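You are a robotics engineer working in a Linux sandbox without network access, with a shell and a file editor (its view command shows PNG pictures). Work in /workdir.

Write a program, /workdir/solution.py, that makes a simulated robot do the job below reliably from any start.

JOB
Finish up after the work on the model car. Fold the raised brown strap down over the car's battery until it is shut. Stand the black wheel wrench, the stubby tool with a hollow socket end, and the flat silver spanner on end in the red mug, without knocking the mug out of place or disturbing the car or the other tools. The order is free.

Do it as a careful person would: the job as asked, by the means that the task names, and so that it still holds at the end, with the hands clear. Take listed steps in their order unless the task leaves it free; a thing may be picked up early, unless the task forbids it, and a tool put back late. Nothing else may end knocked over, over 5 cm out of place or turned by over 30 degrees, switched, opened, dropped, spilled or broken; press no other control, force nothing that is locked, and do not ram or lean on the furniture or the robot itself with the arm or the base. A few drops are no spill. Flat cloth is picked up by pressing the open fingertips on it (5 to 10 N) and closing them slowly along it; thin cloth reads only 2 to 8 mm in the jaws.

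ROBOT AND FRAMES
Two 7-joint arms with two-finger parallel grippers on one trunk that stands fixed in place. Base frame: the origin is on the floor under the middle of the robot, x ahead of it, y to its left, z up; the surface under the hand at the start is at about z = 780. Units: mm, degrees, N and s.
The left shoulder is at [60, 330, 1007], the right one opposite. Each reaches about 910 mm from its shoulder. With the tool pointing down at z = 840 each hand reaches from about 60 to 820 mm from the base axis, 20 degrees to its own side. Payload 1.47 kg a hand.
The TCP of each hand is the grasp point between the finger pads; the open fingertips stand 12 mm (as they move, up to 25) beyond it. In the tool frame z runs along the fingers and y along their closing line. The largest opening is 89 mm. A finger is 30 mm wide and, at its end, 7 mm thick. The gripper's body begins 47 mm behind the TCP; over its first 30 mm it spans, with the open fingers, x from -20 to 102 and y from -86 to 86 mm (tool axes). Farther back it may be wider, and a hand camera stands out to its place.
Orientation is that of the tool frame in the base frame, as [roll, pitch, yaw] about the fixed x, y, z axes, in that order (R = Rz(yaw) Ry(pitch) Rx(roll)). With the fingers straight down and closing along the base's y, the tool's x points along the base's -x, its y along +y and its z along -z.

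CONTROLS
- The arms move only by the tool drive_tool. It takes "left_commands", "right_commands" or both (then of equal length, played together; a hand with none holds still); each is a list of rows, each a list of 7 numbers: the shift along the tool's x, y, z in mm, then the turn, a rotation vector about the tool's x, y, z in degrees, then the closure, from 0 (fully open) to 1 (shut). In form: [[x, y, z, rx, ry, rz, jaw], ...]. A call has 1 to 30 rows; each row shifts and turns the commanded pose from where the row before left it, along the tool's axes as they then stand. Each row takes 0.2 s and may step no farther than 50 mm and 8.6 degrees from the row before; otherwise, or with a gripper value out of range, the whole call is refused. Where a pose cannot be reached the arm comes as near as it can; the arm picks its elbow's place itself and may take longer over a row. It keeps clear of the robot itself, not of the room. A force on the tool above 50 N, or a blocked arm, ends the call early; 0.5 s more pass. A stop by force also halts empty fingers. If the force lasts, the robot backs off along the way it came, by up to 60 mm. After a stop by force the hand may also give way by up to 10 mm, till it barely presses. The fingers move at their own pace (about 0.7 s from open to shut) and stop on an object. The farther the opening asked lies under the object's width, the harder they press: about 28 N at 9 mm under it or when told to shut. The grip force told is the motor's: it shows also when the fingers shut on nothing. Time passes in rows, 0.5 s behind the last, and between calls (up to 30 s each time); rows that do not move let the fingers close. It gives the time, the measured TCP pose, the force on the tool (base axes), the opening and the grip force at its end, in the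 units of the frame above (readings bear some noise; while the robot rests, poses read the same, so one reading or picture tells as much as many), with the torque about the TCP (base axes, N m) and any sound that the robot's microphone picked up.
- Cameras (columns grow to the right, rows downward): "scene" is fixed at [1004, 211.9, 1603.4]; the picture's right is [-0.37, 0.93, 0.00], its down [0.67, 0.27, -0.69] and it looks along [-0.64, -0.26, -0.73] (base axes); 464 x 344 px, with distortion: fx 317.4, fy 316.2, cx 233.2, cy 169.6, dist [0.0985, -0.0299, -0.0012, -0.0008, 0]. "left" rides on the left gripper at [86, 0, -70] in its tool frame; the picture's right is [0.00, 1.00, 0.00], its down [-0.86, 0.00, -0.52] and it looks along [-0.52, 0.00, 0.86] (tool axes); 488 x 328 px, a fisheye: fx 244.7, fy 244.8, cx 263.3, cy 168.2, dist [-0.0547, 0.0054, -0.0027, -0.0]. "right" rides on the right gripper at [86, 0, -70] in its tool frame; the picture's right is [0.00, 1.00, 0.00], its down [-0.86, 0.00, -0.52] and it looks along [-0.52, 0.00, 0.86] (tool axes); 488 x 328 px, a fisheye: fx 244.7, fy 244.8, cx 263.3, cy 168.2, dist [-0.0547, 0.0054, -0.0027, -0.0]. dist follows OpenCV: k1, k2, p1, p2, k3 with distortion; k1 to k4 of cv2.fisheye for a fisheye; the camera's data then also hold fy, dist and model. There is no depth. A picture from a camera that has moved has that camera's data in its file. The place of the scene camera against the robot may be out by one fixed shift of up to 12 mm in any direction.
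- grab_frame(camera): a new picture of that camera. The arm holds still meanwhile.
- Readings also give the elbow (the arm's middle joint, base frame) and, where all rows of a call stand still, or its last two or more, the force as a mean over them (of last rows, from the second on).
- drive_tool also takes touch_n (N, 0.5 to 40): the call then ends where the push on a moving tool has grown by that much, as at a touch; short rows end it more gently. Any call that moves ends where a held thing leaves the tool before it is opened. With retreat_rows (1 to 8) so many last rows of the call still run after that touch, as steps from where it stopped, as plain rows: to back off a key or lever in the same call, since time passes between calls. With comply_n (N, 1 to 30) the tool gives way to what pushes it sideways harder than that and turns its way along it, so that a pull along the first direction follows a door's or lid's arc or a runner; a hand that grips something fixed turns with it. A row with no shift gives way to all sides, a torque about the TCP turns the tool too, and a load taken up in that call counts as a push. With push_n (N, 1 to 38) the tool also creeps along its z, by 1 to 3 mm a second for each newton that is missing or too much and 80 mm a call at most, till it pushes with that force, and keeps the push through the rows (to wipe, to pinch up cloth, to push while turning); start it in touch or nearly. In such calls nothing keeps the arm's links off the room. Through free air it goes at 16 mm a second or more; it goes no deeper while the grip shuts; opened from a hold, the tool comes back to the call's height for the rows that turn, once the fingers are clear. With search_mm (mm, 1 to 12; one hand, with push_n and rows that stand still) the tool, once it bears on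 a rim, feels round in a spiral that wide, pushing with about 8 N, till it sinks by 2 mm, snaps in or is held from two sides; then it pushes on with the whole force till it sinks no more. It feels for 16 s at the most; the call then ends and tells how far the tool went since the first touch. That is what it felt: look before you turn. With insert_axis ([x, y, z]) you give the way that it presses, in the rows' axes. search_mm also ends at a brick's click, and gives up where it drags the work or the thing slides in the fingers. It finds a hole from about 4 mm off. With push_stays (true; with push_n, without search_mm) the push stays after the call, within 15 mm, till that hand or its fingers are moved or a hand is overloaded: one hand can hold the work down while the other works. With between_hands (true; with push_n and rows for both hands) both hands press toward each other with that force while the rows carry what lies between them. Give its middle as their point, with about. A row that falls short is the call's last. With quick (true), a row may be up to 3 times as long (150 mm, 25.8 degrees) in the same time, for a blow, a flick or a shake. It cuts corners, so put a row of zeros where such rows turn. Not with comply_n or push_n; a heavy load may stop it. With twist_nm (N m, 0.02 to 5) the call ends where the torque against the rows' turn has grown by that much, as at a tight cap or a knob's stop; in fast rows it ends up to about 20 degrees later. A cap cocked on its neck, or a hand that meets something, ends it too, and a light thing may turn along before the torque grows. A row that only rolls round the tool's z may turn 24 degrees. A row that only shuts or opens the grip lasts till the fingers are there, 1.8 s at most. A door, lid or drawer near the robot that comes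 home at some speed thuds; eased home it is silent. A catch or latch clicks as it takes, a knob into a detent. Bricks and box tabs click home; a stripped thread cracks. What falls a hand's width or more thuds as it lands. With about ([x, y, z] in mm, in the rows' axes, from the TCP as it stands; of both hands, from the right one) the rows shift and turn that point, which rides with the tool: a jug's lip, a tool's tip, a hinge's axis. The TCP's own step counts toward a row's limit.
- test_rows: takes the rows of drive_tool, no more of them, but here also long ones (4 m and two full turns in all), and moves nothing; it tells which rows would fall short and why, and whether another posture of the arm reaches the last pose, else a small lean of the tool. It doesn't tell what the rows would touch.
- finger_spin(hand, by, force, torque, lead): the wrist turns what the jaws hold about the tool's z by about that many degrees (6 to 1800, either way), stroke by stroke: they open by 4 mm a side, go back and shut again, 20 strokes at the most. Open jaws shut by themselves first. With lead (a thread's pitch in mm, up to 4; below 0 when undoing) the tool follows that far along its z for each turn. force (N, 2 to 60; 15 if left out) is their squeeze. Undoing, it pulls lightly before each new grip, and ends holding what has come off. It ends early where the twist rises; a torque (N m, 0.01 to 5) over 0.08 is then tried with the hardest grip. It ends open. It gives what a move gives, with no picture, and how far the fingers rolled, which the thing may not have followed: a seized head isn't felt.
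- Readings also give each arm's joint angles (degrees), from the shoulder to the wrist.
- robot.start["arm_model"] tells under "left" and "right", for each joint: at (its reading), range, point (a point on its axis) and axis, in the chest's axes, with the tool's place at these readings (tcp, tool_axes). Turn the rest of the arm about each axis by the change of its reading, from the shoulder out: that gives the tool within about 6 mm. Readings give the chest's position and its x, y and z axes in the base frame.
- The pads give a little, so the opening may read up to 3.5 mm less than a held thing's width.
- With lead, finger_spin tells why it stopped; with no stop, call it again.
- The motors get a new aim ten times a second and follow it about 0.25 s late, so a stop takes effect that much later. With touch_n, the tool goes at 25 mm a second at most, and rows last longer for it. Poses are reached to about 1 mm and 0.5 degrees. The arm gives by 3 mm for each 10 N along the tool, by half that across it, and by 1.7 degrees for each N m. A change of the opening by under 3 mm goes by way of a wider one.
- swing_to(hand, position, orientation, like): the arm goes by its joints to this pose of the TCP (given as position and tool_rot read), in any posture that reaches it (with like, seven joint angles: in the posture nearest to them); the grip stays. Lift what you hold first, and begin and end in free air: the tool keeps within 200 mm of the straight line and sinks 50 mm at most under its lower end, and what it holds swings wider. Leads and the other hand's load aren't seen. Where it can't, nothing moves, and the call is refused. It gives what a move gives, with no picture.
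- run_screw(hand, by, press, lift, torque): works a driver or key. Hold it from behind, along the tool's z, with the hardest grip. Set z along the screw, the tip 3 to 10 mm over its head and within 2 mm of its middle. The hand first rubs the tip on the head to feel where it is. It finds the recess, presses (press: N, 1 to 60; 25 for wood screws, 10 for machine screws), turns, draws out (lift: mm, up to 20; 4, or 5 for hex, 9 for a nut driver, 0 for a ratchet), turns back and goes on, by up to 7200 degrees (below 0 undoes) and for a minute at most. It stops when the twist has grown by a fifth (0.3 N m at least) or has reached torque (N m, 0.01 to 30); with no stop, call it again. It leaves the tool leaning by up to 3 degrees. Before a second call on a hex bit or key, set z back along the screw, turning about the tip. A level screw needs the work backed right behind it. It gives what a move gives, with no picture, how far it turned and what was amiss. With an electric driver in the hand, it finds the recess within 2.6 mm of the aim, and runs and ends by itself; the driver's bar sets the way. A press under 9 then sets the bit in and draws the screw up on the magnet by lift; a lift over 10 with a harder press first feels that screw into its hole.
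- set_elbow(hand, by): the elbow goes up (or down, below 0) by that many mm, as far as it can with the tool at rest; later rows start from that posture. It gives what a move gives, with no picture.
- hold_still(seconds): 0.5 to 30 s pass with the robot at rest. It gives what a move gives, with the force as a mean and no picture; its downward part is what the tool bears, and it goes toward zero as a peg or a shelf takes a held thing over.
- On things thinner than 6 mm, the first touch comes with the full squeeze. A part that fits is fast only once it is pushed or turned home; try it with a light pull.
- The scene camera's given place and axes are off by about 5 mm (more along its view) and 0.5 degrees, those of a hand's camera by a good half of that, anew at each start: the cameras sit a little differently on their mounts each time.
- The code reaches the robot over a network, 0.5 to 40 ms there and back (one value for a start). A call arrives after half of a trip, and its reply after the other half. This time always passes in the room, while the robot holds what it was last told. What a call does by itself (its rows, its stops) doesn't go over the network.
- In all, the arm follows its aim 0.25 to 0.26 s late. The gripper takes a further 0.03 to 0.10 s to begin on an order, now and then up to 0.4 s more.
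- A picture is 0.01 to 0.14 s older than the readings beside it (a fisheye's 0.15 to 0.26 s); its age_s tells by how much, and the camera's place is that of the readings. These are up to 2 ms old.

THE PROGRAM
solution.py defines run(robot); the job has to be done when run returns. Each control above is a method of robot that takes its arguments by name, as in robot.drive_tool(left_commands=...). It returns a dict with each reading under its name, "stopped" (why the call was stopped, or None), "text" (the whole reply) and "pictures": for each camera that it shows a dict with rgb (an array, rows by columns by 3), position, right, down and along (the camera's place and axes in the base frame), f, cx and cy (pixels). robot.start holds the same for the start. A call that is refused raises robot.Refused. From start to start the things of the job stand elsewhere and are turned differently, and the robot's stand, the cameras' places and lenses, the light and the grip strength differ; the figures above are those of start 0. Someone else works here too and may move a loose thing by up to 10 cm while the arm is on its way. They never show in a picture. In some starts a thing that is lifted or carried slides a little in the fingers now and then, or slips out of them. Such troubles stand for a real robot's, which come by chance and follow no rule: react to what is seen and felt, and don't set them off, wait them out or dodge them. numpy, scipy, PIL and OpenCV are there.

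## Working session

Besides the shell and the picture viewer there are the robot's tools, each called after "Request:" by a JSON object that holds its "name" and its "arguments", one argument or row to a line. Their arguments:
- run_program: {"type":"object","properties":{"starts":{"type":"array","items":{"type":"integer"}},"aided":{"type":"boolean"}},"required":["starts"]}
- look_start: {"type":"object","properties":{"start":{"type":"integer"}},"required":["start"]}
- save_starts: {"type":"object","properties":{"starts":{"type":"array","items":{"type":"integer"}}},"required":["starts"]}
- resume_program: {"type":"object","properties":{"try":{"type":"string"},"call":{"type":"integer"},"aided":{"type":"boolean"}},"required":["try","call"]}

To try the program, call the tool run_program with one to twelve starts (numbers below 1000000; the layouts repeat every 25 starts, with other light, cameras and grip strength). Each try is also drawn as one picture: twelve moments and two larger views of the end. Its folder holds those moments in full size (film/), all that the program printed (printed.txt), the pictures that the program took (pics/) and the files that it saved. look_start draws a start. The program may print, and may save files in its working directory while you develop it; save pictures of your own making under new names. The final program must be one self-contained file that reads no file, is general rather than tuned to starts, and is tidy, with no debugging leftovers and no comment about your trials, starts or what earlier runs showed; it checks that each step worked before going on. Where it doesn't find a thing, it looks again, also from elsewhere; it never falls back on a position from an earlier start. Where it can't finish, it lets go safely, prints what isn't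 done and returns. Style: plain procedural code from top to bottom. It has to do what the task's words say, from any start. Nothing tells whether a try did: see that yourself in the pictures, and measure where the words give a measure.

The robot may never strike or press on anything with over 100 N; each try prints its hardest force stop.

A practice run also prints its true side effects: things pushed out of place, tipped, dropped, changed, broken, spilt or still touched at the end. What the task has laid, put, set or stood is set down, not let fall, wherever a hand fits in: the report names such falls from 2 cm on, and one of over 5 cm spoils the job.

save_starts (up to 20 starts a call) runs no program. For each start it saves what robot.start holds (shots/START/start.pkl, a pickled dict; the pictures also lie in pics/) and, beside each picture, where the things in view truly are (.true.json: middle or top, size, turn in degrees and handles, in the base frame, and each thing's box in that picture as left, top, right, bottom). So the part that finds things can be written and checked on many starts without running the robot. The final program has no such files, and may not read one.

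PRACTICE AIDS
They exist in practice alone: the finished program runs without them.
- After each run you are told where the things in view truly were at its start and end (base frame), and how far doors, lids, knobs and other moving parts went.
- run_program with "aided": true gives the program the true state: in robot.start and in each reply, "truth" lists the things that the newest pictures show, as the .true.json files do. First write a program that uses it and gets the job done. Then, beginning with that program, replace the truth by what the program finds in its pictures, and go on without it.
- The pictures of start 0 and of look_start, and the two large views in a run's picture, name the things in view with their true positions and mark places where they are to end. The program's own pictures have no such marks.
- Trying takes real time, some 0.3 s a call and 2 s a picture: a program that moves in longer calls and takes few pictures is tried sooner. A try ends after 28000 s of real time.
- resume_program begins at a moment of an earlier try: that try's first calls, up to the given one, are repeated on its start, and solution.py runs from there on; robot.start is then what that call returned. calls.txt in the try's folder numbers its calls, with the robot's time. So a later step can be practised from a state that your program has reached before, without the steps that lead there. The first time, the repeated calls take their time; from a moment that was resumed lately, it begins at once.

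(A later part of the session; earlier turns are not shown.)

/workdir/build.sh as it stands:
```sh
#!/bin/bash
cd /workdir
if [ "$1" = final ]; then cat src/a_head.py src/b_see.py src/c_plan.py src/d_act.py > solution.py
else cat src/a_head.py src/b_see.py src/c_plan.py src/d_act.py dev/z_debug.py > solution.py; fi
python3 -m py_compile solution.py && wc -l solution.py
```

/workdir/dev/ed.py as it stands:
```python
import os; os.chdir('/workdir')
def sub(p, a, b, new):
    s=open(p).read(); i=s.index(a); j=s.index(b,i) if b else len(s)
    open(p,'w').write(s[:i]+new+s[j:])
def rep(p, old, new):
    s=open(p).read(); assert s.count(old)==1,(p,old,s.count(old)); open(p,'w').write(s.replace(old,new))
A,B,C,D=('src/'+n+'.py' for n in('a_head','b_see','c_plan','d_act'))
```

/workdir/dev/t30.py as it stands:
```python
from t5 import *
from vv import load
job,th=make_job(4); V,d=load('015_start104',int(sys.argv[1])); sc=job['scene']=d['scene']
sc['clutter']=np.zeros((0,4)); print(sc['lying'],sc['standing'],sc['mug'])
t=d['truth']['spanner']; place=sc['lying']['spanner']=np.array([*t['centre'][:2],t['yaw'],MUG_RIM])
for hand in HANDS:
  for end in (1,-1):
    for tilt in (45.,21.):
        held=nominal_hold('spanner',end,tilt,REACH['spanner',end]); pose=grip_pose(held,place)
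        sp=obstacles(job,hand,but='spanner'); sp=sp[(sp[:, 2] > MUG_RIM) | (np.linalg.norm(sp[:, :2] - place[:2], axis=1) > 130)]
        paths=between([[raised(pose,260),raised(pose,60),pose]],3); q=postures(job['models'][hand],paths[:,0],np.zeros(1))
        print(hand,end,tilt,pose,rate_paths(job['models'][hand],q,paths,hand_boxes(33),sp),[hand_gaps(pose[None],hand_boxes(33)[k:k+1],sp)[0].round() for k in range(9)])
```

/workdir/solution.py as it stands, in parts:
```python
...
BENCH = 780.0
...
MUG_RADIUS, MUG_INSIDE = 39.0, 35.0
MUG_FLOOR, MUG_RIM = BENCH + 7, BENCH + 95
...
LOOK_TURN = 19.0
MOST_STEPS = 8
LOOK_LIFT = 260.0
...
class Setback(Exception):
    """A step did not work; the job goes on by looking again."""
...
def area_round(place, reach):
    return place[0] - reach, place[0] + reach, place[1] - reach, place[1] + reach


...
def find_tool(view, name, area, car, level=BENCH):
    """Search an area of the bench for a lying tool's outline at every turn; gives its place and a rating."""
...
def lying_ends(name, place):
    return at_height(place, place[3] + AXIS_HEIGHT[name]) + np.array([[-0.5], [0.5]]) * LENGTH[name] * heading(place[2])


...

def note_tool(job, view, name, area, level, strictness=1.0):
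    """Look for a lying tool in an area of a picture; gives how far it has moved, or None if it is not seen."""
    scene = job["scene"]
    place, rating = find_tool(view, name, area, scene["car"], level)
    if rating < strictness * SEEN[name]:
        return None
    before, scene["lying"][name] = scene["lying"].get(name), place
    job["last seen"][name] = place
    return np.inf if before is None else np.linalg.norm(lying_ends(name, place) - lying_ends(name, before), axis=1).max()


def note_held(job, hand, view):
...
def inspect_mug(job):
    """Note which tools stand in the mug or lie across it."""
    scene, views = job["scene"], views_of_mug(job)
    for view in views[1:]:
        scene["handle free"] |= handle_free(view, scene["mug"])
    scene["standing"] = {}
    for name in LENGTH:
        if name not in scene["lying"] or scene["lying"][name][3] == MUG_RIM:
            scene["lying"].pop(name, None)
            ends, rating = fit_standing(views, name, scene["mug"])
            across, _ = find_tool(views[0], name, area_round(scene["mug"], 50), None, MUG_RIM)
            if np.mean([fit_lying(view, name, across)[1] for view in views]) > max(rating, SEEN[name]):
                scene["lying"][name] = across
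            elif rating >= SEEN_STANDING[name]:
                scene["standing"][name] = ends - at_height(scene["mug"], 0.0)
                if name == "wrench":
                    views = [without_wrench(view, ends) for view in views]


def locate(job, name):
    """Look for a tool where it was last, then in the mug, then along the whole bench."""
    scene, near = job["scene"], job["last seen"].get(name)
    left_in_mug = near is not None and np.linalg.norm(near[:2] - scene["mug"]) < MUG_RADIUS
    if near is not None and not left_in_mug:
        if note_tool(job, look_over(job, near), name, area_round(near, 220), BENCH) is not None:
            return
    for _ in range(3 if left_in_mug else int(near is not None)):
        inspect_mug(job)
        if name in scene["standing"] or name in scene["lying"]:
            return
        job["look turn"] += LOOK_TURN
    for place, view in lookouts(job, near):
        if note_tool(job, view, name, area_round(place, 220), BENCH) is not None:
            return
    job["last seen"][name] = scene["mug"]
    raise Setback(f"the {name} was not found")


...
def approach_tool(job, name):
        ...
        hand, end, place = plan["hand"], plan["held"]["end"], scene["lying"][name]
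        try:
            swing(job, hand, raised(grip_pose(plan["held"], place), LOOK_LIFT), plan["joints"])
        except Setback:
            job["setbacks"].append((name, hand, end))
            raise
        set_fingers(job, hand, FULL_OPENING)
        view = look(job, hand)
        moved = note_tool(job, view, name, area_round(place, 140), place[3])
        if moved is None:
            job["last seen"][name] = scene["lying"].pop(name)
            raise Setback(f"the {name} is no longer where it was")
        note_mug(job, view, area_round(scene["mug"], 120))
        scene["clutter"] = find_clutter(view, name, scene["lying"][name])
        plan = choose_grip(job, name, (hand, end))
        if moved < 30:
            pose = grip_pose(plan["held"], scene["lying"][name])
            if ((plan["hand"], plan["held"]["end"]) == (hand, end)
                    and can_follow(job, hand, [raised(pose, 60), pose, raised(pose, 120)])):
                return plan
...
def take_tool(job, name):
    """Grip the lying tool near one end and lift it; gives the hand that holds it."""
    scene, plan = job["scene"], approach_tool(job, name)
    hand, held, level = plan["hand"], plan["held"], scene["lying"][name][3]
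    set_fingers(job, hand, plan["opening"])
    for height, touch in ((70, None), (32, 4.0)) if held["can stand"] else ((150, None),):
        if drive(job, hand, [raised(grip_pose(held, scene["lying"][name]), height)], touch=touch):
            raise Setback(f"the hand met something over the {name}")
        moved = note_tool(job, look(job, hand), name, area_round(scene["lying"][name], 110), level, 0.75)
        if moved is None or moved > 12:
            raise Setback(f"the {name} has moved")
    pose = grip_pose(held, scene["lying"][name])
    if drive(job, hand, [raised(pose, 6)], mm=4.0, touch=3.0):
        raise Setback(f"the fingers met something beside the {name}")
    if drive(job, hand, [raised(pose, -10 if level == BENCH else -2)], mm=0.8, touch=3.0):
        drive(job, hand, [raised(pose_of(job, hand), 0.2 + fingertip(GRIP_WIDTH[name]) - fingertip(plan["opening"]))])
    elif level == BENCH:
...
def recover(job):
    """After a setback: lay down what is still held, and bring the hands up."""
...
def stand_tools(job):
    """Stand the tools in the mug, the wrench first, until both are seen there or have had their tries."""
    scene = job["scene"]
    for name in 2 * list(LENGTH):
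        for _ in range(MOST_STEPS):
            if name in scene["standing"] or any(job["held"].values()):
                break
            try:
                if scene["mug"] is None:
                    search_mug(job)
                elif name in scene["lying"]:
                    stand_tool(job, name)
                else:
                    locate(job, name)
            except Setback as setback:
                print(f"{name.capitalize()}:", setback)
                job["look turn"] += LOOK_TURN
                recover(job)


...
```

```bash
cd /workdir/dev; python3 - <<'E'
from ed import *
sub(D,'def note_tool(','    if rating < strictness','''def note_tool(job, view, name, near, reach, strictness=1.0):
    """Look for a lying tool round a place in a picture; gives how far it has moved, or None if it is not seen."""
    scene = job["scene"]
    found = [find_tool(view, name, area_round(near, reach), scene["car"])]
    if np.abs(scene["mug"] - near[:2]).max() < reach + MUG_RADIUS:
        found.append(find_tool(view, name, area_round(scene["mug"], MUG_RADIUS), None, MUG_RIM))
    place, rating = max(found, key=lambda item: item[1])
''')
rep(D,'name, area_round(near, 220), BENCH)','name, near, 220)')
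rep(D,'name, area_round(place, 220), BENCH)','name, place, 220)')
rep(D,'name, area_round(place, 140), place[3])','name, place, 140)')
rep(D,'name, area_round(scene["lying"][name], 110), level, 0.75)','name, scene["lying"][name], 110, 0.75)')
rep(D,'area_round(scene["mug"], 50), None, MUG_RIM)','area_round(scene["mug"], MUG_RADIUS), None, MUG_RIM)')
rep(D,'''            job["last seen"][name] = scene["lying"].pop(name)
            raise Setback(f"the {name} is no longer''','''            raise Setback(f"the {name} is no longer''')
rep(D,'''                job["look turn"] += LOOK_TURN
                recover(job)
''','''                if name in scene["lying"]:
                    job["last seen"][name] = scene["lying"].pop(name)
                job["look turn"] += LOOK_TURN
                recover(job)
''')
rep(D,'''    before, scene["lying"][name] = scene["lying"].get(name), place
    job["last seen"][name] = place
    return np.inf if before is None else np.linalg.norm(lying_ends(name, place) - lying_ends(name, before), axis=1).max()
''','''    before, scene["lying"][name] = scene["lying"].get(name), place
    if before is None:
        return np.inf
    return np.linalg.norm(lying_ends(name, place) - lying_ends(name, before), axis=1).max()
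''')
rep(A,'MOST_STEPS = 8','MOST_STEPS = 10')
E
cd ..; sed -n '/^_lower = /,$p' solution.py > dev/z_rim.py; ./build.sh; printf '\n\n' >> solution.py; cat dev/z_rim.py >> solution.py; cd dev; python3 t30.py 24
```

```text
1810 solution.py
{'spanner': array([311.3, -46.3, 106.8, 780. ])} {'wrench': array([[-24. ,  -4. , 789. ],
       [-15.8,  -8.5, 912.6]])} [314.  -87.5]
left 1 45.0 [ 337.4 -137.6  903.2  107.    45. ] (array([10.8]), array([-103.7]), array([140.])) [np.float64(35.0), np.float64(11.0), np.float64(39.0), np.float64(19.0), np.float64(56.0), np.float64(41.0), np.float64(70.0), np.float64(100.0), np.float64(68.0)]
left 1 21.0 [ 333.8 -126.   903.7  107.    21. ] (array([3.3]), array([-47.1]), array([79.2])) [np.float64(33.0), np.float64(5.0), np.float64(34.0), np.float64(8.0), np.float64(41.0), np.float64(20.0), np.float64(47.0), np.float64(100.0), np.float64(45.0)]
left -1 45.0 [306.7 -37.1 903.2 287.   45. ] (array([11.7]), array([2.6]), array([62.2])) [np.float64(12.0), np.float64(36.0), np.float64(21.0), np.float64(41.0), np.float64(43.0), np.float64(57.0), np.float64(71.0), np.float64(100.0), np.float64(69.0)]
left -1 21.0 [310.2 -48.7 903.7 287.   21. ] (array([4.4]), array([18.8]), array([44.3])) [np.float64(4.0), np.float64(33.0), np.float64(9.0), np.float64(35.0), np.float64(22.0), np.float64(42.0), np.float64(48.0), np.float64(100.0), np.float64(46.0)]
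right 1 45.0 [ 337.4 -137.6  903.2  107.    45. ] (array([10.8]), array([11.6]), array([32.4])) [np.float64(35.0), np.float64(11.0), np.float64(39.0), np.float64(19.0), np.float64(56.0), np.float64(41.0), np.float64(70.0), np.float64(100.0), np.float64(68.0)]
right 1 21.0 [ 333.8 -126.   903.7  107.    21. ] (array([3.3]), array([11.3]), array([41.5])) [np.float64(33.0), np.float64(5.0), np.float64(34.0), np.float64(8.0), np.float64(41.0), np.float64(20.0), np.float64(47.0), np.float64(100.0), np.float64(45.0)]
right -1 45.0 [306.7 -37.1 903.2 287.   45. ] (array([11.7]), array([23.1]), array([36.])) [np.float64(12.0), np.float64(36.0), np.float64(21.0), np.float64(41.0), np.float64(43.0), np.float64(57.0), np.float64(71.0), np.float64(100.0), np.float64(69.0)]
right -1 21.0 [310.2 -48.7 903.7 287.   21. ] (array([4.4]), array([33.5]), array([41.4])) [np.float64(4.0), np.float64(33.0), np.float64(9.0), np.float64(35.0), np.float64(22.0), np.float64(42.0), np.float64(48.0), np.float64(100.0), np.float64(46.0)]
```

Request:
{"name": "run_program", "arguments": {
  "starts": [104,121],
  "aided": true
}}

```text
start 104: the program ran to its end; ended at 314 s after 153 calls; force stops 0; side effects: none; picture: runs/016_start104/film.png
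truly, at the start (base frame, mm): wheel wrench middle [385.0, -281.0, 793.0], turned -90.0 degrees; mug middle [324.0, -102.0, 827.0], turned -59.0 degrees; car stand middle [792.0, 84.0, 818.0], turned -90.0 degrees; spanner middle [453.0, 336.0, 784.0], turned 114.0 degrees; left battery strap middle [754.0, -8.0, 953.0], turned to 60.0 degrees (shut 0.0, open 100.0); rear left body pad middle [700.0, -134.0, 955.0], turned to -0.0 degrees (shut -12.0, open 12.0); marker pen middle [340.0, 280.0, 789.0], turned -90.0 degrees
truly, at the end (base frame, mm): wheel wrench middle [301.0, -95.0, 850.0], turned -39.0 degrees; mug middle [324.0, -102.0, 827.0], turned -59.0 degrees; car stand middle [792.0, 84.0, 818.0], turned -90.0 degrees; spanner middle [347.0, -89.0, 873.0], turned -4.0 degrees; left battery strap middle [754.0, 35.0, 881.0], turned to -0.0 degrees (shut 0.0, open 100.0)
truly, parts that move: left battery strap turns from 0 (shut) to 100 (open) degrees: 60 at the start, -0 to 60 on the way, -0 at the end; rear left body pad turns from -12 (shut) to 12 (open) degrees: -0 at the start, -0 to -0 on the way, -0 at the end; right battery strap turns from 0 (shut) to 100 (open) degrees: -0 at the start, -0 to -0 on the way, -0 at the end; motor fan rotor turns from 0 (shut) to 360 (open) degrees: 0 at the start, 0 to 0 on the way, 0 at the end; rear left wheel hub turns from 0 (shut) to 360 (open) degrees: 0 at the start, 0 to 0 on the way, 0 at the end; front left steering knuckle turns from -18 (shut) to 18 (open) degrees: 0 at the start, 0 to 0 on the way, 0 at the end; front left wheel hub turns from 0 (shut) to 360 (open) degrees: -0 at the start, -0 to -0 on the way, -0 at the end; rear right body pad turns from -12 (shut) to 12 (open) degrees: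 -0 at the start, -0 to -0 on the way, -0 at the end
Wrench: the wrench has moved
Spanner: TEST laid across the rim
The strap is shut and both tools stand in the mug.

start 121: the program ran to its end; ended at 251 s after 131 calls; force stops 0; side effects: none; picture: runs/016_start121/film.png
truly, at the start (base frame, mm): wheel wrench middle [430.0, -324.0, 793.0], turned 116.0 degrees; mug middle [464.0, -64.0, 827.0], turned 55.0 degrees; car stand middle [842.0, 84.0, 818.0], turned -90.0 degrees; spanner middle [512.0, 438.0, 784.0], turned -127.0 degrees; left battery strap middle [804.0, -8.0, 953.0], turned to 60.0 degrees (shut 0.0, open 100.0); marker pen middle [390.0, 280.0, 789.0], turned -90.0 degrees
truly, at the end (base frame, mm): wheel wrench middle [462.0, -96.0, 850.0], turned 124.0 degrees; mug middle [464.0, -64.0, 827.0], turned 55.0 degrees; car stand middle [842.0, 84.0, 818.0], turned -90.0 degrees; spanner middle [464.0, -50.0, 870.0], turned 69.0 degrees; left battery strap middle [804.0, 35.0, 881.0], turned to -0.0 degrees (shut 0.0, open 100.0)
truly, parts that move: left battery strap turns from 0 (shut) to 100 (open) degrees: 60 at the start, -0 to 60 on the way, -0 at the end; rear left body pad turns from -12 (shut) to 12 (open) degrees: -0 at the start, -0 to -0 on the way, -0 at the end; motor fan rotor turns from 0 (shut) to 360 (open) degrees: 0 at the start, 0 to 0 on the way, -0 at the end; right battery strap turns from 0 (shut) to 100 (open) degrees: -0 at the start, -0 to -0 on the way, -0 at the end; front left wheel hub turns from 0 (shut) to 360 (open) degrees: -0 at the start, -0 to -0 on the way, -0 at the end; front left steering knuckle turns from -18 (shut) to 18 (open) degrees: 0 at the start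, 0 to 0 on the way, 0 at the end; rear left wheel hub turns from 0 (shut) to 360 (open) degrees: 0 at the start, 0 to 0 on the way, 0 at the end; front left body pad turns from -12 (shut) to 12 (open) degrees: -0 at the start, -0 to -0 on the way, -0 at the end
Spanner: TEST laid across the rim
The strap is shut and both tools stand in the mug.
```

```bash
cd /workdir && cat build.sh && wc -l src/*.py && awk 'length>120 {print FILENAME": "FNR": "length}' src/*.py && cat src/a_head.py
```

```text
#!/bin/bash
cd /workdir
if [ "$1" = final ]; then cat src/a_head.py src/b_see.py src/c_plan.py src/d_act.py > solution.py
else cat src/a_head.py src/b_see.py src/c_plan.py src/d_act.py dev/z_debug.py > solution.py; fi
python3 -m py_compile solution.py && wc -l solution.py
  170 src/a_head.py
  469 src/b_see.py
  366 src/c_plan.py
  656 src/d_act.py
 1661 total
src/b_see.py: 273: 123
src/b_see.py: 353: 123
src/c_plan.py: 211: 128
src/c_plan.py: 268: 121
"""Shut the model car's battery strap and stand the wheel wrench and the spanner in the red mug.

Units: mm, degrees, N. A hand pose is [x, y, z, yaw, pitch]: yaw is the way the hand's camera side
faces, pitch how far the fingers lean from straight down toward that side. A lying tool's place is
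[x, y, yaw, height of what it lies on]. A held tool's fit is [x, y, z, angle]: its free end in the
tool frame, and the angle of its axis from the tool frame's x toward its z.
"""
import itertools

import cv2
import numpy as np
from scipy import fft
from scipy.spatial.transform import Rotation

UP = np.array([0.0, 0.0, 1.0])
HANDS = ("left", "right")
SIDE = {"left": 1, "right": -1}
BENCH = 780.0
BENCH_AREA = (150.0, 600.0, -560.0, 560.0)
FULL_OPENING = 89.0
CAMERA = np.array([86.0, 0.0, -70.0])
ARM_MARGIN = 45.0
POST = np.array([[-107.0, 0.0, 750.0], [-107.0, 0.0, 1500.0]])

MUG_RADIUS, MUG_INSIDE = 39.0, 35.0
MUG_FLOOR, MUG_RIM = BENCH + 7, BENCH + 95
HANDLE_WAYS = np.arange(0.0, 360.0, 10.0)
HANDLE_ARC = np.array([[52, 78], [65, 71], [72, 56], [66, 39], [52, 29]]) + [0, BENCH]

# The car's frame: origin under the near rear wheel's outer face, x across the car, y to its front.
AXLE_HEIGHT = BENCH + 100
WHEELBASE = 330.0
HINGE = np.array([103.0, 27.0, AXLE_HEIGHT])
STRAP_LENGTH = 140.0
# The bench is bare from its near edge to the mat that the car stands on.
EDGE_BEFORE_CAR, MAT_BEFORE_CAR = 428.0, 100.0

# Half widths along each tool: the wrench from socket to handle, the spanner from ring to open jaw.
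WRENCH_PROFILE = np.array([[-63, 12.7], [-36, 12.7], [-29, 7.5], [-22, 7.5], [-16, 12.7], [60, 12.7], [63, 10]])
SPANNER_PROFILE = np.array([[-66, 6.4], [-55, 6.0], [0, 6.0], [20, 6.5], [45, 7.6], [58, 9.8]])
LENGTH = {"wrench": 126.0, "spanner": 174.0}
AXIS_HEIGHT = {"wrench": 13.0, "spanner": 4.0}
GRIP_WIDTH = {"wrench": 26.0, "spanner": 13.0}
GRIP_PLAY = {"wrench": 6.0, "spanner": 10.0}
MOST_LEAN = {"wrench": 0.0, "spanner": 12.0}
# By the end that is left free and goes into the mug: how far from it the fingers grip, and its width.
REACH = {("wrench", -1): 110.0, ("wrench", 1): 112.0, ("spanner", -1): 129.0, ("spanner", 1): 136.0}
FOOT_WIDTH = {("wrench", -1): 26.0, ("wrench", 1): 26.0, ("spanner", -1): 22.0, ("spanner", 1): 29.0}

TILTS = (45.0, 37.0, 53.0, 29.0, 21.0)
SHIFT_TILTS = (20.0, 0.0, 40.0)
STAND_YAWS = np.arange(0.0, 360.0, 15.0)
LOOK_YAWS = np.arange(0.0, 360.0, 45.0)
LOOK_TURN = 19.0
MOST_STEPS = 10
LOOK_LIFT = 260.0
RELEASE_OPENING = 40.0
PUSH_RADIUS = 105.0
# For looks at the strap: how far the camera is back from its hinge and above it, and the hand's pitch.
STRAP_LOOKS = ((160, 280, -8.0), (200, 260, -18.0), (250, 250, -28.0), (300, 250, -32.0))
TRAVEL_HEIGHT = BENCH + 295
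PARK = {"left": np.array([360.0, 660.0, BENCH + 400, 170.0, 0.0]),
        "right": np.array([360.0, -660.0, BENCH + 400, 190.0, 0.0])}

# The least ratings at which a thing counts as seen.
SEEN = {"wrench": 0.45, "spanner": 0.3, "mug": 0.3, "mug from close": 0.21, "car": 0.35, "strap": 0.3, "fingers": 0.45}
SEEN_HELD = {"wrench": 0.35, "spanner": 0.22}
SEEN_STANDING = {"wrench": 0.22, "spanner": 0.25}


class Setback(Exception):
    """A step did not work; the job goes on by looking again."""


# ---------------------------------------------------------------- geometry

def unit(v):
    return v / (np.linalg.norm(v, axis=-1, keepdims=True) + 1e-9)


def heading(degrees):
    a = np.radians(degrees)
    return np.stack([np.cos(a), np.sin(a), np.zeros_like(a)], -1)


def bearing(v):
    return np.degrees(np.arctan2(v[..., 1], v[..., 0]))


def wrap(degrees):
    return (degrees + 180.0) % 360.0 - 180.0


def at_height(xy, z):
    xy = np.asarray(xy, float)[..., :2]
    return np.concatenate([xy, np.broadcast_to(z, xy.shape[:-1])[..., None]], -1)


def segment_distance(points, a, b):
    share = np.clip((points - a) @ (b - a) / ((b - a) @ (b - a) + 1e-9), 0, 1)
    return np.linalg.norm(points - a - share[..., None] * (b - a), axis=-1)


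def tool_axes(yaw, pitch):
    """The tool's axes as the columns of a matrix, for one pose or many."""
    yaw, pitch = np.broadcast_arrays(np.asarray(yaw, float), np.radians(pitch))
    ahead, c, s = heading(yaw), np.cos(pitch)[..., None], np.sin(pitch)[..., None]
    x, z = c * ahead + s * UP, s * ahead - c * UP
    return np.stack([x, np.cross(z, x), z], -1)


def pose_with(point, place, yaw, pitch):
    """The hand pose that brings a point of the tool frame to a place."""
    return np.r_[place - tool_axes(yaw, pitch) @ point, yaw, pitch]


def raised(pose, by):
    return pose + np.array([0, 0, by, 0, 0])


def fingertip(opening):
    """How far the fingertips stand beyond the TCP; the fingers swing on 55 mm links."""
    return np.sqrt(55.0 ** 2 - (opening / 2 - 9) ** 2) - 30


def hand_boxes(opening):
    """The hand as boxes (low corner, high corner) in the tool frame, the fingers' ends first."""
    w, tip = opening / 2, fingertip(opening)
    boxes = []
    for low, high in (([-15, w, tip - 12], [15, w + 7, tip]),
                      ([-15, w, tip - 45], [15, w + 14, tip - 12]),
                      ([-20, w, -95], [20, w + 42, tip - 42])):
        boxes += [(low, high), ([low[0], -high[1], low[2]], [high[0], -low[1], high[2]])]
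    boxes += [([-38, -54, -160], [38, 54, -49]), ([-58, -17, -128], [-38, 17, -80]),
              ([38, -24, -95], [104, 24, -47])]
    return np.array(boxes, float)


def box_corners(boxes):
    return np.stack([np.where(pick, boxes[:, 1], boxes[:, 0]) for pick in itertools.product((0, 1), repeat=3)], 1)


def on_car(car, points):
    """Points of the car's frame in the base frame; car is [x, y, yaw], or an array of such."""
    car, points = np.asarray(car, float)[..., None, :], np.atleast_2d(points)
    return (at_height(car, 0.0) + points[..., :1] * heading(car[..., 2])
            + points[..., 1:2] * heading(car[..., 2] + 90) + points[..., 2:] * UP)


def strip_middle(scene):
    """The x of the middle of the bench's bare strip."""
    if scene["car"] is None:
        return np.mean(BENCH_AREA[:2])
    return scene["car"][0] - (EDGE_BEFORE_CAR + MAT_BEFORE_CAR) / 2


def climb(score, start, steps, levels=4):
    """Maximise a score, which rates many parameter rows at once, on ever finer grids."""
    best, steps = np.array(start, float), np.array(steps, float)
    grid = np.array(list(itertools.product(range(-2, 3), repeat=len(best))))
    grid = grid[np.argsort(np.abs(grid).sum(1), kind="stable")]
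    for _ in range(levels):
        for _ in range(3):
            rates = score(best + grid * steps)
            move = grid[np.argmax(rates)]
            best = best + move * steps
            if np.abs(move).max() < 2:
                break
        steps /= 2
    return best, float(rates.max())
```

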